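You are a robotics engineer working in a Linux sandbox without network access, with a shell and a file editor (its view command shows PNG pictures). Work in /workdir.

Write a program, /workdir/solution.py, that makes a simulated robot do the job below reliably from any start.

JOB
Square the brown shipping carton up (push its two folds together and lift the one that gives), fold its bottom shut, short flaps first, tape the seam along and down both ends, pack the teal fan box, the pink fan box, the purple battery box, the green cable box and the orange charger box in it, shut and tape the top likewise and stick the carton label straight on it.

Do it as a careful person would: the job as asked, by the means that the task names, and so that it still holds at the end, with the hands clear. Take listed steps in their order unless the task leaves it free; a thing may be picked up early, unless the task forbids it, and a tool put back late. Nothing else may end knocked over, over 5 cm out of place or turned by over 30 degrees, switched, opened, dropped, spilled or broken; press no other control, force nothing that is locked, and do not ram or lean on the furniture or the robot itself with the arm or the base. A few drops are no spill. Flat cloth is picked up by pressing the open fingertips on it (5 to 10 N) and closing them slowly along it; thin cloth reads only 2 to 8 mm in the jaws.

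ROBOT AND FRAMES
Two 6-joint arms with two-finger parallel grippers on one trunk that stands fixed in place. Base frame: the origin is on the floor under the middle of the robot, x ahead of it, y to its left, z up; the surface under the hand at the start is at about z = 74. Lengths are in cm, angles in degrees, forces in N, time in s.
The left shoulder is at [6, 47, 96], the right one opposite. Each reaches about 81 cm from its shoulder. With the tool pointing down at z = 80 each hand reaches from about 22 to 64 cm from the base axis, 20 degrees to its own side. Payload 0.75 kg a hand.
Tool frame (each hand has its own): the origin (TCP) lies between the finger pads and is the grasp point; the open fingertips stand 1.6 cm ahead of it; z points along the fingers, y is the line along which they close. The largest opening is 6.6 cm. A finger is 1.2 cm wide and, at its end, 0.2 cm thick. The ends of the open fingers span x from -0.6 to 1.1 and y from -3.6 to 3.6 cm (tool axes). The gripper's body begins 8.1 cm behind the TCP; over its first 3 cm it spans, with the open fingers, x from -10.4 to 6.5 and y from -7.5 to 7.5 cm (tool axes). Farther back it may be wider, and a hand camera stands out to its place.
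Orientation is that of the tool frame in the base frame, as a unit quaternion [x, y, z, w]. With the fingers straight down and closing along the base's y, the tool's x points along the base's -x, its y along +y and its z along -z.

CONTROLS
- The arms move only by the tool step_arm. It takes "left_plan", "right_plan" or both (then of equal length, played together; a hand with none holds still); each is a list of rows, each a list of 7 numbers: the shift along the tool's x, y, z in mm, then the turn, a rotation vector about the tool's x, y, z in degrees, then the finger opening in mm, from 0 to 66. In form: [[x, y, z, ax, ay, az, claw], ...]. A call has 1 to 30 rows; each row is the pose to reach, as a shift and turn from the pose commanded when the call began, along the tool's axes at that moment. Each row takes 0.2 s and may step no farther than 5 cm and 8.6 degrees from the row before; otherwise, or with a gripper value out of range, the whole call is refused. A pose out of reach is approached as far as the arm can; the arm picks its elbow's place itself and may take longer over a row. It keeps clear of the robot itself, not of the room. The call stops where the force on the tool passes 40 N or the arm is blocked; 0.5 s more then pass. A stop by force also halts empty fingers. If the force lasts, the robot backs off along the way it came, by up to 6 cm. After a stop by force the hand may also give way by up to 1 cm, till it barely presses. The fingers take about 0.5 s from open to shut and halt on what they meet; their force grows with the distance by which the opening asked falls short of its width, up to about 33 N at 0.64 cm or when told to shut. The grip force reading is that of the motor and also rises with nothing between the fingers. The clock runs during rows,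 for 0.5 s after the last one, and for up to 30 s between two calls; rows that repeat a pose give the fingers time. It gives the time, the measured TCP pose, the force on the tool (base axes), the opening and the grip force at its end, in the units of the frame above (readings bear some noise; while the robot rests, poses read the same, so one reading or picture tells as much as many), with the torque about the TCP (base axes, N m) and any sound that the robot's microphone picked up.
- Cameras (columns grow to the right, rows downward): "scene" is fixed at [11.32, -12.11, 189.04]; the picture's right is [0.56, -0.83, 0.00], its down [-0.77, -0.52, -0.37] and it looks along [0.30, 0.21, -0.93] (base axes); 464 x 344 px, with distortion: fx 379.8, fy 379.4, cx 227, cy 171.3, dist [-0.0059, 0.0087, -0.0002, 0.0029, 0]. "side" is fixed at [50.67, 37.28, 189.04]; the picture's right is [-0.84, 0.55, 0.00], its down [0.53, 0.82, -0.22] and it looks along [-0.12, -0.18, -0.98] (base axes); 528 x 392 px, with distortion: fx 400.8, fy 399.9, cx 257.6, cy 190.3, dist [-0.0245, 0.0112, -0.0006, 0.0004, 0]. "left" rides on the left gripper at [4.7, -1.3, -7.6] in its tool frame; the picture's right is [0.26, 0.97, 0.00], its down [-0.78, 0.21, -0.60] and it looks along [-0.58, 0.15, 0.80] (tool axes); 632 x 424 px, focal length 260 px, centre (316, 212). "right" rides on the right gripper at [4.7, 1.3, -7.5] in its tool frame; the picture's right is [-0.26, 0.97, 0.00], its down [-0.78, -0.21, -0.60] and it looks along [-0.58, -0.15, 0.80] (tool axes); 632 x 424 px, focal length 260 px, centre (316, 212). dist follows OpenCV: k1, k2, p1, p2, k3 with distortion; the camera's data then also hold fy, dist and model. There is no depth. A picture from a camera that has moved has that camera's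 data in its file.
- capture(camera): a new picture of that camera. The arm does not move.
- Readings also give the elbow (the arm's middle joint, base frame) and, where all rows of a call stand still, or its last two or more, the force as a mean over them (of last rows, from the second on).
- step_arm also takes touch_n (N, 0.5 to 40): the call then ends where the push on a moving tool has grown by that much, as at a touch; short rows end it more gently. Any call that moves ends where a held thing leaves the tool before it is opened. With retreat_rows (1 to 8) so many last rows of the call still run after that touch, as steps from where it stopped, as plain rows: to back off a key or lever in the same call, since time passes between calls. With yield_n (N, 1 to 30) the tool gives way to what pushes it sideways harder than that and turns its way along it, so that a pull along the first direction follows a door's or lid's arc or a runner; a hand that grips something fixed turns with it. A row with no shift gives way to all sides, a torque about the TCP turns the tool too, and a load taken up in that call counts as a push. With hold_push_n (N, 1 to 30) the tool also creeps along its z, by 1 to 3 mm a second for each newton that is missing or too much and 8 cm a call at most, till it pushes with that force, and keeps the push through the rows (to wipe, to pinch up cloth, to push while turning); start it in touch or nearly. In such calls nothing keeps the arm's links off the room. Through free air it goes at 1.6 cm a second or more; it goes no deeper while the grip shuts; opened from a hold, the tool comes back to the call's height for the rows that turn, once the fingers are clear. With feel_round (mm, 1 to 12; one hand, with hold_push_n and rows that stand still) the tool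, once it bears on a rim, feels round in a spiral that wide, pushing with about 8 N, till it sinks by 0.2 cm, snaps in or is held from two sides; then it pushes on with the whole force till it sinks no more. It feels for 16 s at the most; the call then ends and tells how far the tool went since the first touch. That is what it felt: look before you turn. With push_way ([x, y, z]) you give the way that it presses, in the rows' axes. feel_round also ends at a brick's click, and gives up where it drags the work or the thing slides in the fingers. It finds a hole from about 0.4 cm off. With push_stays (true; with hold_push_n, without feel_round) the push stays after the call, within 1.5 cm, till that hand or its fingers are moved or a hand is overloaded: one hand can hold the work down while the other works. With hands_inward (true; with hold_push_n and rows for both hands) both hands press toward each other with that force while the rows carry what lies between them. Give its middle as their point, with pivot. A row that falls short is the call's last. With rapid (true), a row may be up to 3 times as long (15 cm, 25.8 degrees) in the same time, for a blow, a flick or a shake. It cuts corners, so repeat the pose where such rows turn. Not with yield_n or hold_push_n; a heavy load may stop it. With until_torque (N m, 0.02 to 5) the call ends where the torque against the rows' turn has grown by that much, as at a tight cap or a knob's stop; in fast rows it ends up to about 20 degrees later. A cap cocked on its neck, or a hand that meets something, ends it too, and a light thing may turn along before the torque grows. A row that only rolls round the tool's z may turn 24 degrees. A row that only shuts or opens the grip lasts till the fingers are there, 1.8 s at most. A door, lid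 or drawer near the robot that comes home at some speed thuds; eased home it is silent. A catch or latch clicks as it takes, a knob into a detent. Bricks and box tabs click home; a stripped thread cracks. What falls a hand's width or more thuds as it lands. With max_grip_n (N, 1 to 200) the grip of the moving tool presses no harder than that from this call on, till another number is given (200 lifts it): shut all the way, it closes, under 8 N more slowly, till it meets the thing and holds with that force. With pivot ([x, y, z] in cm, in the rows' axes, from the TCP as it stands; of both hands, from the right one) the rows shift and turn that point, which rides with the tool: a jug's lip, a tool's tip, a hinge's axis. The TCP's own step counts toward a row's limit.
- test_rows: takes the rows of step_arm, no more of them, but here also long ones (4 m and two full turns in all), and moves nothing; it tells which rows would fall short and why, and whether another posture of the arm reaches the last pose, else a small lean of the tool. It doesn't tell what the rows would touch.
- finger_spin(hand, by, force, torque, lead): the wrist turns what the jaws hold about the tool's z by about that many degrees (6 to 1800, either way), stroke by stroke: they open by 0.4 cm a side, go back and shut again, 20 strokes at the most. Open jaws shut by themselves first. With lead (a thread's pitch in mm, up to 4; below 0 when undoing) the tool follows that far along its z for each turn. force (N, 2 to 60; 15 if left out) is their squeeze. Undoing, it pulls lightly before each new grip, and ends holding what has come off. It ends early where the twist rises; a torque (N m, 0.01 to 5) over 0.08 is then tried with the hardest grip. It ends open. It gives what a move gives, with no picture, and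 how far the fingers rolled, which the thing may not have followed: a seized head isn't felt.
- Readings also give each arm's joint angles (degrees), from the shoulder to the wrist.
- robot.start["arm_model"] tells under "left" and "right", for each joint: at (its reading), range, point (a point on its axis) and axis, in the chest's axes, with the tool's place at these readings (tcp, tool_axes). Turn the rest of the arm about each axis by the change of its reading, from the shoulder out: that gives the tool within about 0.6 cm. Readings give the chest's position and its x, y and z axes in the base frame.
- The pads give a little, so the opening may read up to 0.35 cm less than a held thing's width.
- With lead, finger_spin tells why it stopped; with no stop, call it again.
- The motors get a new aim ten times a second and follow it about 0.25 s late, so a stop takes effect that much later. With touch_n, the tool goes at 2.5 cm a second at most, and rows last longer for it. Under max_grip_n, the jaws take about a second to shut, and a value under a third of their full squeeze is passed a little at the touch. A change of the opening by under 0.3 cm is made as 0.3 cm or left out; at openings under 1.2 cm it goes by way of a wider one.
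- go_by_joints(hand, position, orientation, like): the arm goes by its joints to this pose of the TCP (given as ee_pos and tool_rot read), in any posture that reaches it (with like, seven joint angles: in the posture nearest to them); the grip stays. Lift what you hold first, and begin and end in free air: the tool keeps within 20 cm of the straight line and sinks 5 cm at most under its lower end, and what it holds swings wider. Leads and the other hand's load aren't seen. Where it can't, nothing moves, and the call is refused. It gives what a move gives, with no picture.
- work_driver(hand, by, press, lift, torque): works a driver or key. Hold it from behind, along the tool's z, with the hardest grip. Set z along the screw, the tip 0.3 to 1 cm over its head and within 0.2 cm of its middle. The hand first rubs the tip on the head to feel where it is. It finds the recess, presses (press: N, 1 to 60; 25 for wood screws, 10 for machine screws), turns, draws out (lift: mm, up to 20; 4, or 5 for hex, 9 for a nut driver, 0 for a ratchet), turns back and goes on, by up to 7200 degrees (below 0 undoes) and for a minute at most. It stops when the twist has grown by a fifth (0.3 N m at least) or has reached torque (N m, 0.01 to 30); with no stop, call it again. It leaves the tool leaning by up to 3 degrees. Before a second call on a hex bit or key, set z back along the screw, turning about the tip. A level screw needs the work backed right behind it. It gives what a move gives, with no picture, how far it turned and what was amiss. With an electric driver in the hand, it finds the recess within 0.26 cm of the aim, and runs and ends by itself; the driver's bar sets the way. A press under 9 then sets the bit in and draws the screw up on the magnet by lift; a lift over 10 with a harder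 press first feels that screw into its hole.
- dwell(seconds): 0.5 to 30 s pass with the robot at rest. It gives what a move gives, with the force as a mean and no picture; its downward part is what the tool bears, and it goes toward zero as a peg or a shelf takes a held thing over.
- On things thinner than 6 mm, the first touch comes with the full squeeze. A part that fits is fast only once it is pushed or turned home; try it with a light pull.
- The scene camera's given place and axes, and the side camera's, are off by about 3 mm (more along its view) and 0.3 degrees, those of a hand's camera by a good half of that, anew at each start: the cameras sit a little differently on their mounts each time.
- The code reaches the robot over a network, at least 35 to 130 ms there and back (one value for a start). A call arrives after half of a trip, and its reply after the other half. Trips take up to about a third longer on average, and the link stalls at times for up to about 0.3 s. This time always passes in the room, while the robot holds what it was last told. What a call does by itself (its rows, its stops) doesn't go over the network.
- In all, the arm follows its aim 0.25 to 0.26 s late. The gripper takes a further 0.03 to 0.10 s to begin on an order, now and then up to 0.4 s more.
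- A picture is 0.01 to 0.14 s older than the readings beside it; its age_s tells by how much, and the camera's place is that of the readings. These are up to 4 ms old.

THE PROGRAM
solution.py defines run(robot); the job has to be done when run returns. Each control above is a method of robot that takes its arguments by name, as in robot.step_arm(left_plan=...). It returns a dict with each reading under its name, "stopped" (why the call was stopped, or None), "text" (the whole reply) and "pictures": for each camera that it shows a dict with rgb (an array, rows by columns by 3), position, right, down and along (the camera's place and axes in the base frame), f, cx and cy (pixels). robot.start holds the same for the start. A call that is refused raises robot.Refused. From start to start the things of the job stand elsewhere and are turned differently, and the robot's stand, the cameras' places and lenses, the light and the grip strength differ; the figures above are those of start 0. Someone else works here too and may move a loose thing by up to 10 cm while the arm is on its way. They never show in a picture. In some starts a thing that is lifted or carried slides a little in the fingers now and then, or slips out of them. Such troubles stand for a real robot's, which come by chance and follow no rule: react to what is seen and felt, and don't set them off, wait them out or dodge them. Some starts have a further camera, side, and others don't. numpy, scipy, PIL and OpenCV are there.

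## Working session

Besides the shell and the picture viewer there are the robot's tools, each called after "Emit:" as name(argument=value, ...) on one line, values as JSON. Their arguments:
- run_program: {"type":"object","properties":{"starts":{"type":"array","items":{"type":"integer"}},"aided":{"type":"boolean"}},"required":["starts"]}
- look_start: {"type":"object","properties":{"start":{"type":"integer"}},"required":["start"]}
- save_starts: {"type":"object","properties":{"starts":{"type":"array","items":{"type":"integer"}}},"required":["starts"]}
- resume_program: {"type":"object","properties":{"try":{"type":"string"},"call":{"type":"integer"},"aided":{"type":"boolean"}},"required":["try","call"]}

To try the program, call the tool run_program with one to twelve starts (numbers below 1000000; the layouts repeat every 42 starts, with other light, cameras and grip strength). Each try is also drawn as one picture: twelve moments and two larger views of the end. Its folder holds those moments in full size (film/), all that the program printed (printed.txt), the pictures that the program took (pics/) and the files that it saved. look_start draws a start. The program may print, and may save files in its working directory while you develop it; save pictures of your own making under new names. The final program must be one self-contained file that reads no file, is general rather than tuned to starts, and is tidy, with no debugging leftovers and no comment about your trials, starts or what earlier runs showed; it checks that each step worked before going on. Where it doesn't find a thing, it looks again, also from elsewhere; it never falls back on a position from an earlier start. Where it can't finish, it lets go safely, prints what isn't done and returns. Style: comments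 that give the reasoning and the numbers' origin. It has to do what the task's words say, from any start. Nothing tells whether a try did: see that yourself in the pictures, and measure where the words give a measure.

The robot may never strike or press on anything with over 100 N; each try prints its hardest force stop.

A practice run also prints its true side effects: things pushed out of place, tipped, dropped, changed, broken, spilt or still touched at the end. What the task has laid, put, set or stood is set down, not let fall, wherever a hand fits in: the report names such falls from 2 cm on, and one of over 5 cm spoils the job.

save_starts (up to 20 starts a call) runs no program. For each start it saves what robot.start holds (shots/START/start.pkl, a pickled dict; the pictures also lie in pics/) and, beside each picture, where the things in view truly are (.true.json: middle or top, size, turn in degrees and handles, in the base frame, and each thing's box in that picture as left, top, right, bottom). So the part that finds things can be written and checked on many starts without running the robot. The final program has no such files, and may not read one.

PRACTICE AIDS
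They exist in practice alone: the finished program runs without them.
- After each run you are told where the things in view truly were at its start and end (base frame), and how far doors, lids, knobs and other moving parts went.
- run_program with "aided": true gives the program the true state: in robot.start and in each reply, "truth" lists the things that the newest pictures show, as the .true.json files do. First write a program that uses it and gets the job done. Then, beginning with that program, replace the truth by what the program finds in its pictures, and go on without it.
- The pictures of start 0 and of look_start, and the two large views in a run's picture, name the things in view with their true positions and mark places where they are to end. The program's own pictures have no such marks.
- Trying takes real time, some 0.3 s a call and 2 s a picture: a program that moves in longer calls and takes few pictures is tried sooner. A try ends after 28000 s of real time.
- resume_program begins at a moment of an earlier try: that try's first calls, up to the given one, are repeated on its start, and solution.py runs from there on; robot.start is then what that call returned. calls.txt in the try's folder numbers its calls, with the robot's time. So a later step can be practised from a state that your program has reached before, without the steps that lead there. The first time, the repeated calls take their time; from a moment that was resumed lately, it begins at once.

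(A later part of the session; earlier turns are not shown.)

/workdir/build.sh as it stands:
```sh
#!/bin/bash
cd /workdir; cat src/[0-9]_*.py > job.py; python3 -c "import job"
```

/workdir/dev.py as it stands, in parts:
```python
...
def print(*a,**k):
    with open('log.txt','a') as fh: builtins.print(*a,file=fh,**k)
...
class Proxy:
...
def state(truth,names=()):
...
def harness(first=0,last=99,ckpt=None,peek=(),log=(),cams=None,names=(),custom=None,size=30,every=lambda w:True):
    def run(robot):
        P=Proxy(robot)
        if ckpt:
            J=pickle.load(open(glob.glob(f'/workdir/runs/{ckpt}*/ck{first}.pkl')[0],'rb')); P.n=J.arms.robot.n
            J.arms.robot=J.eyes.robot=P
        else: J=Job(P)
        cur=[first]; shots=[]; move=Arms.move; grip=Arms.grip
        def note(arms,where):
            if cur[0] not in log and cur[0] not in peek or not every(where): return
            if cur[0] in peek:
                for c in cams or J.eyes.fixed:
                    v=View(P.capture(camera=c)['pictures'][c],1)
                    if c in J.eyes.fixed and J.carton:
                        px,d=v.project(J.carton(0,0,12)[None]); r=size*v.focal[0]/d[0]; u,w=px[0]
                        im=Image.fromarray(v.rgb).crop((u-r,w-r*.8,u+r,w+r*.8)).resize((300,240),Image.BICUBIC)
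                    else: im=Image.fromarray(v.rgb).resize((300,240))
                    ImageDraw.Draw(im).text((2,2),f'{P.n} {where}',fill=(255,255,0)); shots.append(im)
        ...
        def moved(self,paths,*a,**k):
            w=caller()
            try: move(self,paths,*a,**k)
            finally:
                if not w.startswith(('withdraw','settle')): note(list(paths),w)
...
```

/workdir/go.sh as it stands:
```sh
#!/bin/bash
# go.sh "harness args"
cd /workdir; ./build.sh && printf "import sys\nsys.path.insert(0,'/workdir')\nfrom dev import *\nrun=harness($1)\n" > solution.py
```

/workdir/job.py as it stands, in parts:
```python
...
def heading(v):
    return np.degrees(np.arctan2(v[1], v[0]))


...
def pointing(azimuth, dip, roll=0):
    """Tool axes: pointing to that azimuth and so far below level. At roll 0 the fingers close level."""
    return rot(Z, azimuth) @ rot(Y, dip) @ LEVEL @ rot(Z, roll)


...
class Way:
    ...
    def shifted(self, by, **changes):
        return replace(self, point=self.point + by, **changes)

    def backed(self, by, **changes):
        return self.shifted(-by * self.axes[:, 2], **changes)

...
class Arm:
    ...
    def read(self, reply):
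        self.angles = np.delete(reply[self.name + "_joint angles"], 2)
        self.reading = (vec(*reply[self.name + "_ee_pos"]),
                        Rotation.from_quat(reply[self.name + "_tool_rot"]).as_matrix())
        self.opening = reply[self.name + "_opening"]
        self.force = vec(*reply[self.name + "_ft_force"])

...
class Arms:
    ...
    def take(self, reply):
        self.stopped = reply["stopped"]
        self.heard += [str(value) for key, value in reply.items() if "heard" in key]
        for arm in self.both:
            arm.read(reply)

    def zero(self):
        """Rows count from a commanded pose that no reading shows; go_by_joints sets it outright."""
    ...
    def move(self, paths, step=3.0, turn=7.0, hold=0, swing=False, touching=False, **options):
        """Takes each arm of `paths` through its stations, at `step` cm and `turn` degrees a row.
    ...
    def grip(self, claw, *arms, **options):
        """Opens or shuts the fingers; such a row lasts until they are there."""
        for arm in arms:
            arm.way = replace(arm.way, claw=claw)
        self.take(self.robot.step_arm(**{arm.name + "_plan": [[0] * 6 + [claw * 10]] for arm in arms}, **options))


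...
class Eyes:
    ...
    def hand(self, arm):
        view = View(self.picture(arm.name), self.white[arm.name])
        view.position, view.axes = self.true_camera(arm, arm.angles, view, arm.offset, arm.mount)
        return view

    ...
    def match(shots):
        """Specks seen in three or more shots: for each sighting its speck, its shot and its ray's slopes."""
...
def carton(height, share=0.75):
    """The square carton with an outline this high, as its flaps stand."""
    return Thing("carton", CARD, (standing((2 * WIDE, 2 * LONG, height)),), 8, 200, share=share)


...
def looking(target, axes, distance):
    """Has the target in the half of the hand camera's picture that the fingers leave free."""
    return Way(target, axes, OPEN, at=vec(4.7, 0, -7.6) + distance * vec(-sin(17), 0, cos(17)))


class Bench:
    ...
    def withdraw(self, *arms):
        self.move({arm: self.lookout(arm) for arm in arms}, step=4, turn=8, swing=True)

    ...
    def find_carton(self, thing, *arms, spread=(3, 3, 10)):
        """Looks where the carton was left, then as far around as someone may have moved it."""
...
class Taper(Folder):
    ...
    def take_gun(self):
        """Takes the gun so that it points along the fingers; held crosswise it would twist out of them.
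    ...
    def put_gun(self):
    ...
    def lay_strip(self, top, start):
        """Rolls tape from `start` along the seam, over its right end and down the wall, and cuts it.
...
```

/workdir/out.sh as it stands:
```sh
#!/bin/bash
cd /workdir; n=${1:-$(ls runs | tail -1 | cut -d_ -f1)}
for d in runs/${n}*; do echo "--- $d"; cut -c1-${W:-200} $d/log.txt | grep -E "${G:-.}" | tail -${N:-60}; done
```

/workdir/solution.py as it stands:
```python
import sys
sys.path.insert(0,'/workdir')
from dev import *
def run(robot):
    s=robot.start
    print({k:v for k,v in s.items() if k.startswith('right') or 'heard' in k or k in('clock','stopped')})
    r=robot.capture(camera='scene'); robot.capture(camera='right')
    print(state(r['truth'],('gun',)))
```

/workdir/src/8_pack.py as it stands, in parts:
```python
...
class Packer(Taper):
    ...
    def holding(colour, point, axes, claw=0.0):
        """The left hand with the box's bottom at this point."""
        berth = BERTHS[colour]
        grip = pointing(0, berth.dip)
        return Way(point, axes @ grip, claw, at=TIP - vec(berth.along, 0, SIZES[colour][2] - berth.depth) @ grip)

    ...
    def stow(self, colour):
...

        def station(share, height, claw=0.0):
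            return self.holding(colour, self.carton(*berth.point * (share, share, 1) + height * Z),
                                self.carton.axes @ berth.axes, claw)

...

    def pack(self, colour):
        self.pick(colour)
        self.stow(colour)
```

Emit:
resume_program(try="086_start13", call=128, aided=true)

```text
start 13: the program ran to its end; ended at 214 s after 2 calls; force stops 0; side effects: set carton back bottom is still touched; set carton front bottom is still touched; set gun is still touched; picture: runs/088_start13/film.png
truly, at the start (base frame, cm): brown shipping carton middle [31.7, 21.4, 74.2], turned -85.0 degrees; teal fan box middle [54.3, 35.9, 77.3], turned 176.0 degrees; brown shipping carton inside top [27.3, 21.0, 83.3], turned -85.0 degrees; pink fan box middle [52.5, 50.7, 77.3], turned -108.0 degrees; purple battery box middle [24.6, 47.3, 75.2], turned 79.0 degrees; green cable box middle [35.6, 38.8, 75.2], turned -166.0 degrees; orange charger box middle [32.9, 48.0, 75.7], turned -128.0 degrees; carton label middle [59.6, -34.6, 81.5], turned -96.0 degrees; brown shipping carton back wall middle [33.1, 3.4, 75.2], turned to 178.0 degrees (shut 90.0, open 0.0); brown shipping carton back bottom flap middle [23.5, 2.7, 75.2], turned to 0.0 degrees (shut 90.0, open 0.0); brown shipping carton right wall middle [33.4, -0.1, 74.5], turned to 2.0 degrees (shut 90.0, open 0.0); brown shipping carton right bottom flap middle [24.2, -0.8, 74.5], turned to -0.0 degrees (shut 90.0, open 0.0); brown shipping carton back top flap middle [42.7, 4.2, 75.2], turned to 0.0 degrees (shut 90.0, open 0.0); brown shipping carton right top flap middle [42.6, 0.7, 74.5], turned to -0.0 degrees (shut 90.0, open 0.0); brown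 shipping carton front bottom flap middle [22.1, 20.6, 74.2], turned to 0.0 degrees (shut 90.0, open 0.0); brown shipping carton left wall middle [31.4, 24.9, 74.9], turned to 2.0 degrees (shut 90.0, open 0.0)
truly, at the end (base frame, cm): brown shipping carton middle [25.0, 3.8, 88.1], turned -83.0 degrees; teal fan box middle [54.6, 35.8, 77.3], turned 177.0 degrees; brown shipping carton inside top [34.1, 4.9, 92.6], turned -83.0 degrees; pink fan box middle [52.5, 50.7, 77.3], turned -108.0 degrees; purple battery box middle [24.6, 47.3, 75.2], turned 79.0 degrees; green cable box middle [35.6, 38.8, 75.2], turned -166.0 degrees; orange charger box middle [32.9, 48.0, 75.7], turned -128.0 degrees; carton label middle [59.6, -34.6, 81.5], turned -96.0 degrees; brown shipping carton left bottom flap middle [33.1, 12.6, 92.8], turned to 90.0 degrees (shut 90.0, open 0.0); brown shipping carton left wall middle [32.7, 17.2, 88.1], turned to 88.1 degrees (shut 90.0, open 0.0); brown shipping carton front bottom flap middle [29.6, 4.3, 93.2], turned to 90.3 degrees (shut 90.0, open 0.0); brown shipping carton back bottom flap middle [38.8, 4.9, 93.2], turned to 90.3 degrees (shut 90.0, open 0.0); red tape gun middle [35.0, -6.1, 107.4], turned 94.0 degrees; brown shipping carton back wall middle [43.3, 5.4, 88.1], turned to 91.9 degrees (shut 90.0, open 0.0); brown shipping carton right bottom flap middle [35.3, -3.5, 92.8], turned to 90.0 degrees (shut 90.0, open 0.0); brown shipping carton back top flap middle [43.2, 5.4, 78.5], turned to 1.8 degrees (shut 90.0, open 0.0)
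truly, parts that move: brown shipping carton back wall turns from 90 (shut) to 0 (open) degrees: 178 at the start, 91.9 to 178 on the way, 91.9 at the end; brown shipping carton back bottom flap turns from 90 (shut) to 0 (open) degrees: 0 at the start, 0 to 90.3 on the way, 90.3 at the end; brown shipping carton right wall turns from 90 (shut) to 0 (open) degrees: 2 at the start, 2 to 88 on the way, 88 at the end; brown shipping carton right bottom flap turns from 90 (shut) to 0 (open) degrees: -0 at the start, -0 to 90 on the way, 90 at the end; brown shipping carton back top flap turns from 90 (shut) to 0 (open) degrees: 0 at the start, 0 to 1.8 on the way, 1.8 at the end; brown shipping carton right top flap turns from 90 (shut) to 0 (open) degrees: -0 at the start, -0 to -0 on the way, -0 at the end; brown shipping carton front bottom flap turns from 90 (shut) to 0 (open) degrees: 0 at the start, 0 to 90.3 on the way, 90.3 at the end; brown shipping carton left wall turns from 90 (shut) to 0 (open) degrees: 2 at the start, 2 to 88.1 on the way, 88.1 at the end
```

```bash
cd /workdir; cat runs/088*/log.txt; tail -22 runs/088*/calls.txt | tr '\n' ';'; echo; sed -n 109,130p runs/086*/calls.txt | tr '\n' ';'
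```

```text
{'stopped': None, 'clock': 213.9, 'right_ee_pos': [35.01, -14.47, 111.8], 'right_tool_rot': [-0.065, 0.929, 0.364, 0.008], 'right_ft_force': [2.2, 3.4, 6.7], 'right_moment': [1.54, 0.08, -0.07], 'right_opening': 2.27, 'right_grasp_force': 33.4, 'right_joint angles': [32.6, -1.4, 0.0, 90.7, 38.6, 70.7, 18.0], 'right_elbow': [10.39, -44.19, 126.1], "right joints allow a turn about the tool's z of": [150.0, -190.0], 'heard': 'rip'}
C[25.0 3.8 88.1]-83/90 btf2 gun[35.0 -6.1 107.4]94/88 roller[34.5 1.7 94.6]39
109 184.7 s capture;110 186.9 s step_arm;111 187.0 s capture;112 187.0 s capture;113 188.7 s step_arm;114 188.8 s capture;115 188.8 s capture;116 188.9 s capture;117 191.6 s step_arm;118 191.6 s capture;119 193.9 s step_arm;120 194.8 s step_arm;121 201.0 s step_arm;122 203.8 s step_arm;123 206.1 s step_arm;124 208.3 s step_arm;125 209.1 s step_arm;126 209.8 s step_arm;127 212.2 s step_arm;128 213.9 s step_arm;129 214.0 s capture;130 214.1 s capture;
109 184.7 s capture;110 186.9 s step_arm;111 187.0 s capture;112 187.0 s capture;113 188.7 s step_arm;114 188.8 s capture;115 188.8 s capture;116 188.9 s capture;117 191.6 s step_arm;118 191.6 s capture;119 193.9 s step_arm;120 194.8 s step_arm;121 201.0 s step_arm;122 203.8 s step_arm;123 206.1 s step_arm;124 208.3 s step_arm;125 209.1 s step_arm;126 209.9 s step_arm;127 212.3 s step_arm;128 214.1 s step_arm;129 216.6 s step_arm;130 218.0 s step_arm;
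```

```bash
cd /workdir; python3 - <<'E'
from PIL import Image
import glob
F=sorted(glob.glob('runs/087*/film/*'))[1:6]+sorted(glob.glob('runs/088*/film/*'))[-2:-1]
W=Image.new('RGB',(1500,1100))
for i,f in enumerate(F):
    im=Image.open(f); print(f,im.size)
    w,h=im.size
    W.paste(im.crop((int(w*.15),int(h*.05),int(w*.7),int(h*.85))).resize((500,550),Image.BICUBIC),(i%3*500,i//3*550))
W.save('tmp/m1.png')
E
```

```text
runs/087_start13/film/01_212s.png (640, 400)
runs/087_start13/film/02_237s.png (640, 400)
runs/087_start13/film/03_265s.png (640, 400)
runs/087_start13/film/04_297s.png (640, 400)
runs/087_start13/film/05_331s.png (640, 400)
runs/088_start13/film/10_214s.png (640, 400)
```

View /workdir/tmp/m1.png

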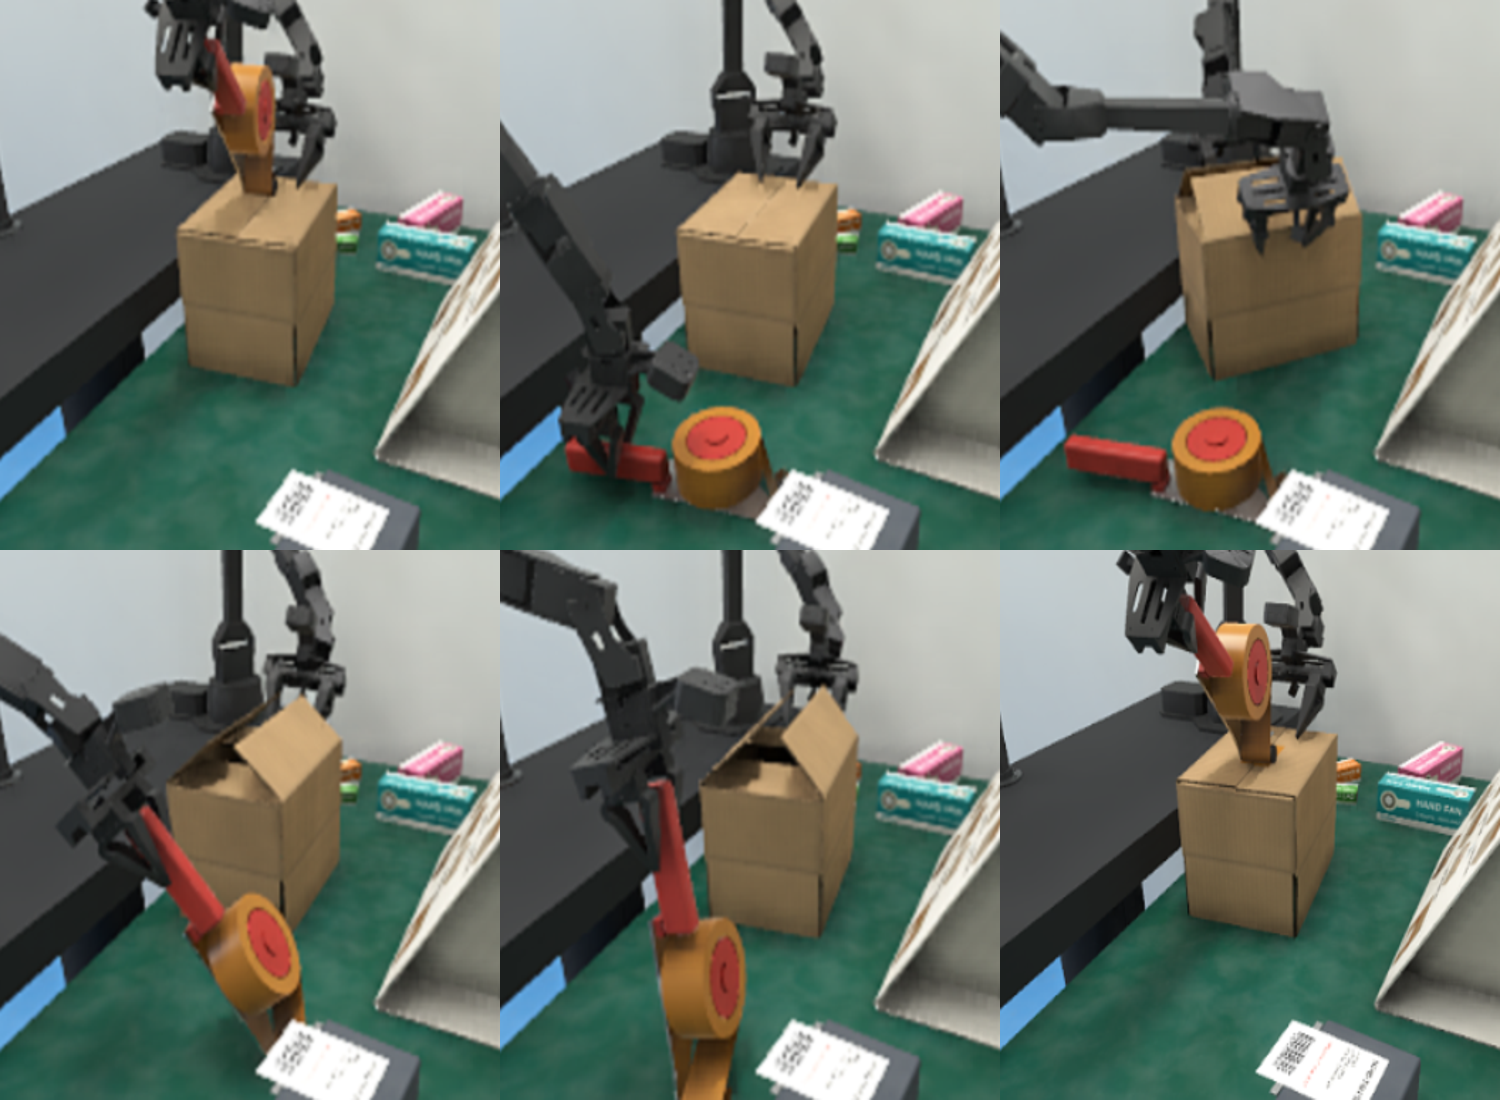

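```bash
cd /workdir; python3 - <<'E'
def sub(fn,a,b):
    s=open(fn).read(); assert s.count(a)==1,(fn,a,s.count(a)); open(fn,'w').write(s.replace(a,b))
sub('dev.py',"""            J.arms.robot=J.eyes.robot=P
""","""            J.arms.robot=J.eyes.robot=P
            off=max(np.linalg.norm(a.reading[0]-robot.start[a.name+'_ee_pos']) for a in J.both)
            print('resumed, hands off by',round(off,2),state(P.truth))
            if off>0.8: return
""")
E
./go.sh "9,13,ckpt='086',peek=(9,10,11,12,13),cams=('scene',),names=('teal','pink','purple','green','orange'),size=24,every=lambda w:'stow' in w or 'pick' in w"
```

```text
(no output)
```

Emit:
resume_program(try="086_start13", call=247, aided=true)

```text
start 13: the program ran to its end; ended at 394 s after 0 calls; force stops 1, the hardest at 42 N; side effects: none; picture: runs/089_start13/film.png
truly, at the start (base frame, cm): brown shipping carton middle [31.7, 21.4, 74.2], turned -85.0 degrees; teal fan box middle [54.3, 35.9, 77.3], turned 176.0 degrees; brown shipping carton inside top [27.3, 21.0, 83.3], turned -85.0 degrees; pink fan box middle [52.5, 50.7, 77.3], turned -108.0 degrees; purple battery box middle [24.6, 47.3, 75.2], turned 79.0 degrees; green cable box middle [35.6, 38.8, 75.2], turned -166.0 degrees; orange charger box middle [32.9, 48.0, 75.7], turned -128.0 degrees; carton label middle [59.6, -34.6, 81.5], turned -96.0 degrees; brown shipping carton back wall middle [33.1, 3.4, 75.2], turned to 178.0 degrees (shut 90.0, open 0.0); brown shipping carton back bottom flap middle [23.5, 2.7, 75.2], turned to 0.0 degrees (shut 90.0, open 0.0); brown shipping carton right wall middle [33.4, -0.1, 74.5], turned to 2.0 degrees (shut 90.0, open 0.0); brown shipping carton right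 bottom flap middle [24.2, -0.8, 74.5], turned to -0.0 degrees (shut 90.0, open 0.0); brown shipping carton back top flap middle [42.7, 4.2, 75.2], turned to 0.0 degrees (shut 90.0, open 0.0); brown shipping carton right top flap middle [42.6, 0.7, 74.5], turned to -0.0 degrees (shut 90.0, open 0.0); brown shipping carton front bottom flap middle [22.1, 20.6, 74.2], turned to 0.0 degrees (shut 90.0, open 0.0); brown shipping carton left wall middle [31.4, 24.9, 74.9], turned to 2.0 degrees (shut 90.0, open 0.0)
truly, at the end (base frame, cm): brown shipping carton middle [22.9, 2.2, 79.2], turned 86.0 degrees; teal fan box middle [54.6, 35.8, 77.3], turned 177.0 degrees; pink fan box middle [52.5, 50.7, 77.3], turned -108.0 degrees; purple battery box middle [24.6, 47.3, 75.2], turned 79.0 degrees; green cable box middle [35.6, 38.8, 75.2], turned -166.0 degrees; orange charger box middle [32.9, 48.0, 75.7], turned -128.0 degrees; carton label middle [59.6, -34.6, 81.5], turned -96.0 degrees; brown shipping carton left top flap middle [31.3, -10.6, 88.5], turned to 1.4 degrees (shut 90.0, open 0.0); brown shipping carton right top flap middle [32.9, 14.4, 88.5], turned to 1.4 degrees (shut 90.0, open 0.0); brown shipping carton front top flap middle [23.0, 2.2, 88.9], turned to 1.0 degrees (shut 90.0, open 0.0); brown shipping carton left wall middle [31.3, -10.8, 79.2], turned to 88.1 degrees (shut 90.0, open 0.0); brown shipping carton back top flap middle [41.4, 1.6, 88.9], turned to -1.3 degrees (shut 90.0, open 0.0); brown shipping carton right wall middle [32.9, 14.6, 79.2], turned to 88.1 degrees (shut 90.0, open 0.0); red tape gun middle [39.4, -28.6, 76.9], turned 10.0 degrees; brown shipping carton left bottom flap middle [31.5, -6.2, 74.6], turned to 89.9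 degrees (shut 90.0, open 0.0); brown shipping carton back wall middle [41.3, 1.6, 79.2], turned to 91.9 degrees (shut 90.0, open 0.0)
truly, parts that move: brown shipping carton back wall turns from 90 (shut) to 0 (open) degrees: 178 at the start, 91.8 to 178 on the way, 91.9 at the end; brown shipping carton back bottom flap turns from 90 (shut) to 0 (open) degrees: 0 at the start, 0 to 90.3 on the way, 90.1 at the end; brown shipping carton right wall turns from 90 (shut) to 0 (open) degrees: 2 at the start, 2 to 88.2 on the way, 88.1 at the end; brown shipping carton right bottom flap turns from 90 (shut) to 0 (open) degrees: -0 at the start, -0 to 90 on the way, 89.9 at the end; brown shipping carton back top flap turns from 90 (shut) to 0 (open) degrees: 0 at the start, -1.5 to 2.2 on the way, -1.3 at the end; brown shipping carton right top flap turns from 90 (shut) to 0 (open) degrees: -0 at the start, -0 to 2.6 on the way, 1.4 at the end; brown shipping carton front bottom flap turns from 90 (shut) to 0 (open) degrees: 0 at the start, 0 to 90.3 on the way, 90.2 at the end; brown shipping carton left wall turns from 90 (shut) to 0 (open) degrees: 2 at the start, 2 to 88.2 on the way, 88.1 at the end
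```

```bash
cd /workdir; W=300 N=70 ./out.sh | sed -E 's/ C\[[^ ]* [^ ]* [^ ]*/&/; s/ [a-z]tf-?[0-2]\b//g' | cut -c1-260
```

```text
--- runs/089_start13
resumed, hands off by 1.56 C[22.9 2.2 79.2]86/90
```

```bash
cd /workdir; paste <(cat runs/086_start13/calls.txt) <(cat runs/089_start13/calls.txt) | awk '{d=$2-$6; if ((d-p>0.25)||(p-d>0.25)) print; p=d}' | head -5;  python3 - <<'E'
def sub(fn,a,b):
    s=open(fn).read(); assert s.count(a)==1,(fn,a,s.count(a)); open(fn,'w').write(s.replace(a,b))
sub('dev.py',"""            if off>0.8: return
""","""            J.arms.take(robot.start)
            if off>0.4 and not any(a.way.push.any() for a in J.both): J.arms.zero()
""")
E
./go.sh "9,13,ckpt='086',peek=(9,10,11,12,13),cams=('scene',),names=('teal','pink','purple','green','orange'),size=24,every=lambda w:'stow' in w or 'pick' in w"
```

```text
199 334.9 s step_arm	199 335.1 s step_arm
212 347.9 s step_arm	212 348.4 s step_arm
248 393.4 s capture	
```

Emit:
resume_program(try="086_start13", call=247, aided=true)

```text
start 13: the program ran to its end; ended at 440 s after 52 calls; force stops 0; side effects: set fan is still touched; picture: runs/090_start13/film.png
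truly, at the start (base frame, cm): brown shipping carton middle [31.7, 21.4, 74.2], turned -85.0 degrees; teal fan box middle [54.3, 35.9, 77.3], turned 176.0 degrees; brown shipping carton inside top [27.3, 21.0, 83.3], turned -85.0 degrees; pink fan box middle [52.5, 50.7, 77.3], turned -108.0 degrees; purple battery box middle [24.6, 47.3, 75.2], turned 79.0 degrees; green cable box middle [35.6, 38.8, 75.2], turned -166.0 degrees; orange charger box middle [32.9, 48.0, 75.7], turned -128.0 degrees; carton label middle [59.6, -34.6, 81.5], turned -96.0 degrees; brown shipping carton back wall middle [33.1, 3.4, 75.2], turned to 178.0 degrees (shut 90.0, open 0.0); brown shipping carton back bottom flap middle [23.5, 2.7, 75.2], turned to 0.0 degrees (shut 90.0, open 0.0); brown shipping carton right wall middle [33.4, -0.1, 74.5], turned to 2.0 degrees (shut 90.0, open 0.0); brown shipping carton right bottom flap middle [24.2, -0.8, 74.5], turned to -0.0 degrees (shut 90.0, open 0.0); brown shipping carton back top flap middle [42.7, 4.2, 75.2], turned to 0.0 degrees (shut 90.0, open 0.0); brown shipping carton right top flap middle [42.6, 0.7, 74.5], turned to -0.0 degrees (shut 90.0, open 0.0); brown shipping carton front bottom flap middle [22.1, 20.6, 74.2], turned to 0.0 degrees (shut 90.0, open 0.0); brown shipping carton left wall middle [31.4, 24.9, 74.9], turned to 2.0 degrees (shut 90.0, open 0.0)
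truly, at the end (base frame, cm): brown shipping carton middle [22.9, 2.2, 79.2], turned 86.0 degrees; teal fan box middle [37.7, 1.8, 78.0], turned 89.0 degrees; brown shipping carton inside top [32.1, 1.6, 74.8], turned 86.0 degrees; pink fan box middle [52.3, 50.8, 99.7], turned -107.0 degrees; purple battery box middle [24.6, 47.3, 75.2], turned 79.0 degrees; green cable box middle [35.6, 38.8, 75.2], turned -166.0 degrees; orange charger box middle [32.9, 48.0, 75.7], turned -128.0 degrees; carton label middle [59.6, -34.6, 81.5], turned -96.0 degrees; brown shipping carton left top flap middle [31.3, -10.6, 88.5], turned to 1.4 degrees (shut 90.0, open 0.0); brown shipping carton front top flap middle [23.0, 2.2, 88.9], turned to 1.0 degrees (shut 90.0, open 0.0); brown shipping carton left wall middle [31.3, -10.8, 79.2], turned to 88.1 degrees (shut 90.0, open 0.0); brown shipping carton back top flap middle [41.4, 1.6, 88.9], turned to -1.3 degrees (shut 90.0, open 0.0); red tape gun middle [39.4, -28.6, 76.9], turned 10.0 degrees; brown shipping carton left bottom flap middle [31.5, -6.2, 74.6], turned to 89.9 degrees (shut 90.0, open 0.0); brown shipping carton back wall middle [41.3, 1.6, 79.2], turned to 91.9 degrees (shut 90.0, open 0.0); brown shipping carton right top flap middle [32.9, 14.4, 88.5], turned to 1.4 degrees (shut 90.0, open 0.0)
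truly, parts that move: brown shipping carton back wall turns from 90 (shut) to 0 (open) degrees: 178 at the start, 91.9 to 178 on the way, 91.9 at the end; brown shipping carton back bottom flap turns from 90 (shut) to 0 (open) degrees: 0 at the start, 0 to 90.1 on the way, 90.1 at the end; brown shipping carton right wall turns from 90 (shut) to 0 (open) degrees: 2 at the start, 2 to 88.1 on the way, 88.1 at the end; brown shipping carton right bottom flap turns from 90 (shut) to 0 (open) degrees: -0 at the start, -0 to 89.9 on the way, 89.9 at the end; brown shipping carton back top flap turns from 90 (shut) to 0 (open) degrees: 0 at the start, -1.3 to 0 on the way, -1.3 at the end; brown shipping carton right top flap turns from 90 (shut) to 0 (open) degrees: -0 at the start, -0 to 1.4 on the way, 1.4 at the end; brown shipping carton front bottom flap turns from 90 (shut) to 0 (open) degrees: 0 at the start, 0 to 90.1 on the way, 90.1 at the end; brown shipping carton left wall turns from 90 (shut) to 0 (open) degrees: 2 at the start, 2 to 88.1 on the way, 88.1 at the end
```

```bash
cd /workdir; cat > tmp/pk.py <<'E'
import re,sys,glob
d=sorted(glob.glob('/workdir/runs/*'))[-1] if len(sys.argv)<2 else glob.glob(f'/workdir/runs/{sys.argv[1]}*')[0]
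last={}
for l in open(d+'/log.txt'):
    if '|' in l:
        a,b=l.split('|'); items=re.findall(r'\w+\[[^\]]*\]\S*|\S+',b); out=[]
        for it in items:
            k=re.match(r'[A-Za-z]+',it).group()
            if last.get(k)!=it and not re.match(r'\wtf-?[0-2]$',it): out.append(it)
            last[k]=it
        l=a+'| '+' '.join(out)
    print(l.rstrip()[:230])
E
python3 tmp/pk.py
```

```text
resumed, hands off by 1.57 C[22.9 2.2 79.2]86/90 btf-1 ftf1 ltf1 rtf1
approach teal box [54.7 35.3 -4.2] [55.  35.2 -3.5]
#256 pick:1342 L e[0.4 -0.0 0.5] F[-2 1 2] o6.6 | C[22.9 2.2 79.2]86/90 green[35.6 38.8 75.2]-166/0 orange[32.9 48.0 75.7]-128/0 pink[52.5 50.7 77.3]-108/0 purple[24.6 47.3 75.2]79/0 teal[54.6 35.8 77.3]177/0
#259 pick:1344 L e[-0.1 -0.1 0.1] F[1 -0 2] o6.6 |
#261 pick:1345 L e[-0.1 -0.0 0.0] F[3 0 7] o5.7 | teal[54.6 35.7 77.3]177/0
#263 pick:1346 L e[-0.2 -0.0 -1.0] F[1 -0 -5] o5.7 | teal[54.5 35.7 85.3]177/1
#268 stow:1356 L e[-0.1 0.1 -0.3] F[-4 2 -4] o5.7 | teal[54.6 35.9 100.1]177/0
#270 stow:1357 L e[-0.4 -0.2 0.2] F[5 -9 0] o5.7 | teal[33.9 1.9 100.8]87/20
#274 stow:1359 L e[0.2 -0.2 0.2] F[1 -1 -1] o5.7 | teal[36.8 1.6 80.6]87/21
#276 stow:1360 L e[0.0 -0.1 0.3] F[-1 -0 3] o5.7 | teal[36.7 1.7 78.8]87/20
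#278 stow:1361 L e[0.2 0.0 0.0] F[-1 4 2] o6.6 | teal[37.0 1.8 78.6]88/13
#280 stow:1363 L e[-0.0 -0.1 -0.3] F[2 -5 -3] o6.6 | teal[37.7 1.8 78.0]89/0
#282 stow:1364 L e[-0.1 0.1 -0.3] F[0 -0 -3] o6.6 |
== 9 packing the teal box: call 282 t=424 cpu=0 carton 32.3 2.0 -4 |
approach pink box [53.3 50.2 71.8] [53.3 50.3 72. ]
#287 pick:1342 L e[0.4 -0.1 0.4] F[1 -0 2] o6.6 |
#290 pick:1344 L e[0.0 -0.1 0.2] F[1 -1 1] o6.6 |
#292 pick:1345 L e[0.0 -0.1 0.2] F[0 0 6] o5.7 | pink[52.6 50.7 77.3]-108/0
#294 pick:1346 L e[-0.3 -0.0 -0.7] F[1 0 -5] o5.7 | pink[52.3 50.7 85.4]-108/1
#299 stow:1356 L e[-0.2 0.1 -0.1] F[1 0 -4] o5.7 | pink[52.3 50.8 99.7]-107/1
#300 stow:1357 L e[-0.2 0.1 -0.1] F[1 0 -4] o5.7 |
FAILED in 10 call 300 Trouble('the left hand does not reach [29.  2. 98.]') ['<lambda>:1393', 'pack:1368', 'stow:1357', 'move:274', 'joints:212']
```

```bash
cd /workdir; python3 - <<'E'
def sub(fn,a,b):
    s=open(fn).read(); assert s.count(a)==1,(fn,a,s.count(a)); open(fn,'w').write(s.replace(a,b))
s=open('src/8_pack.py').read()
a=s.index("        def station(share"); b=s.index("    def pack(")
s=s[:a]+'''        def station(height, inward=0.0):
            point = berth.point + vec(-inward * np.sign(berth.point[0]), 0, height)
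            return self.holding(colour, self.carton(*point), self.carton.axes @ berth.axes)

        self.find_carton(OPEN_CARTON, self.right)
        self.move({left: left.way.shifted(13 * Z)})
        above = replace(station(0), point=self.carton(0, berth.point[1] / 2 + 1, 22),
                        axes=self.carton.axes @ pointing(heading(berth.axes @ X), 90))
        self.move({left: above}, swing=True)
        self.move({left: [station(6, 0.8), station(1.5)]}, step=2)
        self.move({left: station(-0.3)}, step=0.6, touching=True)
        self.arms.grip(min(SIZES[colour][1] + 0.7, OPEN), left)
        self.move({left: left.way.backed(berth.depth + 1)}, step=1, touching=True)
        self.move({left: replace(above, claw=None, at=TIP)})

'''+s[b:]
open('src/8_pack.py','w').write(s)
E
./go.sh "10,13,ckpt='090',peek=(10,11,12,13),cams=('scene',),names=('teal','pink','purple','green','orange'),size=24,every=lambda w:'stow' in w or 'pick' in w"
```

```text
(no output)
```

Emit:
resume_program(try="090_start13", call=281, aided=true)

```text
start 13: the program ran to its end; ended at 446 s after 25 calls; force stops 2, the hardest at 47 N; side effects: set carton back bottom is still touched; set fan is still touched; picture: runs/091_start13/film.png
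truly, at the start (base frame, cm): brown shipping carton middle [31.7, 21.4, 74.2], turned -85.0 degrees; teal fan box middle [54.3, 35.9, 77.3], turned 176.0 degrees; brown shipping carton inside top [27.3, 21.0, 83.3], turned -85.0 degrees; pink fan box middle [52.5, 50.7, 77.3], turned -108.0 degrees; purple battery box middle [24.6, 47.3, 75.2], turned 79.0 degrees; green cable box middle [35.6, 38.8, 75.2], turned -166.0 degrees; orange charger box middle [32.9, 48.0, 75.7], turned -128.0 degrees; carton label middle [59.6, -34.6, 81.5], turned -96.0 degrees; brown shipping carton back wall middle [33.1, 3.4, 75.2], turned to 178.0 degrees (shut 90.0, open 0.0); brown shipping carton back bottom flap middle [23.5, 2.7, 75.2], turned to 0.0 degrees (shut 90.0, open 0.0); brown shipping carton right wall middle [33.4, -0.1, 74.5], turned to 2.0 degrees (shut 90.0, open 0.0); brown shipping carton right bottom flap middle [24.2, -0.8, 74.5], turned to -0.0 degrees (shut 90.0, open 0.0); brown shipping carton back top flap middle [42.7, 4.2, 75.2], turned to 0.0 degrees (shut 90.0, open 0.0); brown shipping carton right top flap middle [42.6, 0.7, 74.5], turned to -0.0 degrees (shut 90.0, open 0.0); brown shipping carton front bottom flap middle [22.1, 20.6, 74.2], turned to 0.0 degrees (shut 90.0, open 0.0); brown shipping carton left wall middle [31.4, 24.9, 74.9], turned to 2.0 degrees (shut 90.0, open 0.0)
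truly, at the end (base frame, cm): brown shipping carton middle [35.8, -1.6, 88.1], turned 90.0 degrees; teal fan box middle [51.3, 1.7, 76.9], turned 100.0 degrees; pink fan box middle [28.5, 0.9, 96.7], turned 91.0 degrees; purple battery box middle [24.6, 47.3, 75.2], turned 79.0 degrees; green cable box middle [35.6, 38.8, 75.2], turned -166.0 degrees; orange charger box middle [32.9, 48.0, 75.7], turned -128.0 degrees; carton label middle [59.6, -34.6, 81.5], turned -96.0 degrees; brown shipping carton front bottom flap middle [31.2, -1.6, 93.1], turned to 89.8 degrees (shut 90.0, open 0.0); brown shipping carton right bottom flap middle [26.6, 6.5, 92.6], turned to 89.7 degrees (shut 90.0, open 0.0); brown shipping carton back bottom flap middle [21.4, -1.6, 94.9], turned to 63.8 degrees (shut 90.0, open 0.0); brown shipping carton left bottom flap middle [26.6, -9.7, 92.6], turned to 89.7 degrees (shut 90.0, open 0.0); brown shipping carton back wall middle [17.5, -1.6, 87.7], turned to 90.2 degrees (shut 90.0, open 0.0); brown shipping carton left wall middle [26.7, -14.3, 87.9], turned to 89.8 degrees (shut 90.0, open 0.0); brown shipping carton front top flap middle [35.8, -1.6, 78.5], turned to 3.1 degrees (shut 90.0, open 0.0); brown shipping carton right top flap middle [26.9, 11.2, 78.7], turned to -1.1 degrees (shut 90.0, open 0.0); brown shipping carton back top flap middle [17.8, -1.6, 78.1], turned to 1.4 degrees (shut 90.0, open 0.0)
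truly, parts that move: brown shipping carton back wall turns from 90 (shut) to 0 (open) degrees: 178 at the start, 90 to 178 on the way, 90.2 at the end; brown shipping carton back bottom flap turns from 90 (shut) to 0 (open) degrees: 0 at the start, 0 to 63.8 on the way, 63.8 at the end; brown shipping carton right wall turns from 90 (shut) to 0 (open) degrees: 2 at the start, 2 to 90 on the way, 89.8 at the end; brown shipping carton right bottom flap turns from 90 (shut) to 0 (open) degrees: -0 at the start, -0 to 90 on the way, 89.7 at the end; brown shipping carton back top flap turns from 90 (shut) to 0 (open) degrees: 0 at the start, 0 to 1.4 on the way, 1.4 at the end; brown shipping carton right top flap turns from 90 (shut) to 0 (open) degrees: -0 at the start, -1.1 to -0 on the way, -1.1 at the end; brown shipping carton front bottom flap turns from 90 (shut) to 0 (open) degrees: 0 at the start, 0 to 90.3 on the way, 89.8 at the end; brown shipping carton left wall turns from 90 (shut) to 0 (open) degrees: 2 at the start, 2 to 90 on the way, 89.8 at the end
```

```bash
cd /workdir; python3 tmp/pk.py
```

```text
resumed, hands off by 17.1 C[36.9 -0.7 88.1]89/90 bbf50 fbf52 lbf88 rbf88
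approach pink box [53.3 50.2 71.8] [53.3 50.2 72.1]
#290 pick:1342 L e[0.3 -0.1 0.6] F[0 -0 2] o6.6 | C[36.9 -0.7 88.1]89/90 bbf50 fbf52 ftf3 green[35.6 38.8 75.2]-166/0 lbf88 orange[32.9 48.0 75.7]-128/0 pink[52.5 50.7 77.3]-108/0 purple[24.6 47.3 75.2]79/0 rbf88 teal[51.3 1.7 76.
#294 pick:1344 L e[0.0 0.0 -0.1] F[1 -1 2] o6.6 |
#296 pick:1345 L e[0.0 0.0 -0.1] F[-2 0 5] o5.7 | pink[52.6 50.7 77.3]-108/0
#298 pick:1346 L e[-0.4 -0.0 -0.8] F[1 0 -5] o5.7 | pink[52.2 50.7 85.6]-108/1
#303 stow:1356 L e[-0.1 0.0 -0.1] F[1 0 -5] o5.7 | pink[52.4 50.6 99.3]-107/0
#305 stow:1359 L e[-0.2 -0.0 0.5] F[-3 8 -4] o5.7 | C[35.8 -1.5 88.1]90/91 bbf48 fbf68 lbf89 pink[27.1 1.1 99.9]89/0
   ! 306 {'stopped in row 6 (left hand)': 'the force on the tool passed its limit at 47 N (the readings are from '}
#307 stow:1360 L e[0.0 0.0 0.0] F[1 -1 2] o5.7 | C[35.8 -1.6 88.1]90/91 bbf64 pink[28.5 0.9 96.7]91/2
FAILED in 10 call 307 Trouble('the arm was stopped: stopped in row 6 (left hand): the force on the tool passed its limit at 47 N (the readings are from after the stop); the commanded pose is now the measured one') ['<lambda>:1393'
```

```bash
cd /workdir; cat > tmp/exp_tape.py <<'E'
import sys
sys.path.insert(0,'/workdir')
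from dev import *
def custom(J,P):
    J.withdraw(J.right); J.find_carton(carton(19.4),J.right); c=J.carton
    for x in (0,-5.6,5.6):
        J.take_gun(); J.carton=c.moved(x); J.lay_strip(19.4,3); J.put_gun()
    J.carton=c
    J.move({J.right: looking(c(0,-8,17), pointing(90, 40), 24)}, swing=True); J.eyes.hand(J.right)
run=harness(4,4,ckpt='081',log=(4,),names=('gun',),custom=custom,every=lambda w:'strip' in w or 'take' in w)
E
cp tmp/exp_tape.py solution.py
```

```text
(no output)
```

Emit:
resume_program(try="081_start13", call=112, aided=true)

```text
start 13: the program ran to its end; ended at 343 s after 80 calls; force stops 0; side effects: set carton back bottom is still touched; set carton front bottom is still touched; picture: runs/092_start13/film.png
truly, at the start (base frame, cm): brown shipping carton middle [31.7, 21.4, 74.2], turned -85.0 degrees; teal fan box middle [54.3, 35.9, 77.3], turned 176.0 degrees; brown shipping carton inside top [27.3, 21.0, 83.3], turned -85.0 degrees; pink fan box middle [52.5, 50.7, 77.3], turned -108.0 degrees; purple battery box middle [24.6, 47.3, 75.2], turned 79.0 degrees; green cable box middle [35.6, 38.8, 75.2], turned -166.0 degrees; orange charger box middle [32.9, 48.0, 75.7], turned -128.0 degrees; carton label middle [59.6, -34.6, 81.5], turned -96.0 degrees; brown shipping carton back wall middle [33.1, 3.4, 75.2], turned to 178.0 degrees (shut 90.0, open 0.0); brown shipping carton back bottom flap middle [23.5, 2.7, 75.2], turned to 0.0 degrees (shut 90.0, open 0.0); brown shipping carton right wall middle [33.4, -0.1, 74.5], turned to 2.0 degrees (shut 90.0, open 0.0); brown shipping carton right bottom flap middle [24.2, -0.8, 74.5], turned to -0.0 degrees (shut 90.0, open 0.0); brown shipping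 carton back top flap middle [42.7, 4.2, 75.2], turned to 0.0 degrees (shut 90.0, open 0.0); brown shipping carton right top flap middle [42.6, 0.7, 74.5], turned to -0.0 degrees (shut 90.0, open 0.0); brown shipping carton front bottom flap middle [22.1, 20.6, 74.2], turned to 0.0 degrees (shut 90.0, open 0.0); brown shipping carton left wall middle [31.4, 24.9, 74.9], turned to 2.0 degrees (shut 90.0, open 0.0)
truly, at the end (base frame, cm): brown shipping carton middle [25.2, 3.8, 88.1], turned -83.0 degrees; teal fan box middle [54.6, 35.8, 77.3], turned 177.0 degrees; brown shipping carton inside top [34.3, 4.9, 92.6], turned -83.0 degrees; pink fan box middle [52.5, 50.7, 77.3], turned -108.0 degrees; purple battery box middle [24.6, 47.3, 75.2], turned 79.0 degrees; green cable box middle [35.6, 38.8, 75.2], turned -166.0 degrees; orange charger box middle [32.9, 48.0, 75.7], turned -128.0 degrees; carton label middle [59.6, -34.6, 81.5], turned -96.0 degrees; brown shipping carton left bottom flap middle [33.3, 12.7, 92.8], turned to 90.0 degrees (shut 90.0, open 0.0); brown shipping carton left wall middle [32.9, 17.2, 88.1], turned to 88.2 degrees (shut 90.0, open 0.0); brown shipping carton front bottom flap middle [29.7, 4.3, 93.2], turned to 90.3 degrees (shut 90.0, open 0.0); brown shipping carton back bottom flap middle [39.0, 4.9, 93.2], turned to 90.3 degrees (shut 90.0, open 0.0); brown shipping carton back wall middle [43.5, 5.4, 88.1], turned to 91.8 degrees (shut 90.0, open 0.0); brown shipping carton right wall middle [35.9, -8.0, 88.1], turned to 88.2 degrees (shut 90.0, open 0.0); brown shipping carton right bottom flap middle [35.4, -3.4, 92.8], turned to 90.0 degrees (shut 90.0, open 0.0); brown shipping carton back top flap middle [43.3, 5.4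, 78.5], turned to 2.4 degrees (shut 90.0, open 0.0)
truly, parts that move: brown shipping carton back wall turns from 90 (shut) to 0 (open) degrees: 178 at the start, 91.8 to 178 on the way, 91.8 at the end; brown shipping carton back bottom flap turns from 90 (shut) to 0 (open) degrees: 0 at the start, 0 to 90.3 on the way, 90.3 at the end; brown shipping carton right wall turns from 90 (shut) to 0 (open) degrees: 2 at the start, 2 to 88.2 on the way, 88.2 at the end; brown shipping carton right bottom flap turns from 90 (shut) to 0 (open) degrees: -0 at the start, -0 to 90 on the way, 90 at the end; brown shipping carton back top flap turns from 90 (shut) to 0 (open) degrees: 0 at the start, 0 to 2.6 on the way, 2.4 at the end; brown shipping carton right top flap turns from 90 (shut) to 0 (open) degrees: -0 at the start, -0 to -0 on the way, -0 at the end; brown shipping carton front bottom flap turns from 90 (shut) to 0 (open) degrees: 0 at the start, 0 to 90.3 on the way, 90.3 at the end; brown shipping carton left wall turns from 90 (shut) to 0 (open) degrees: 2 at the start, 2 to 88.2 on the way, 88.2 at the end
```

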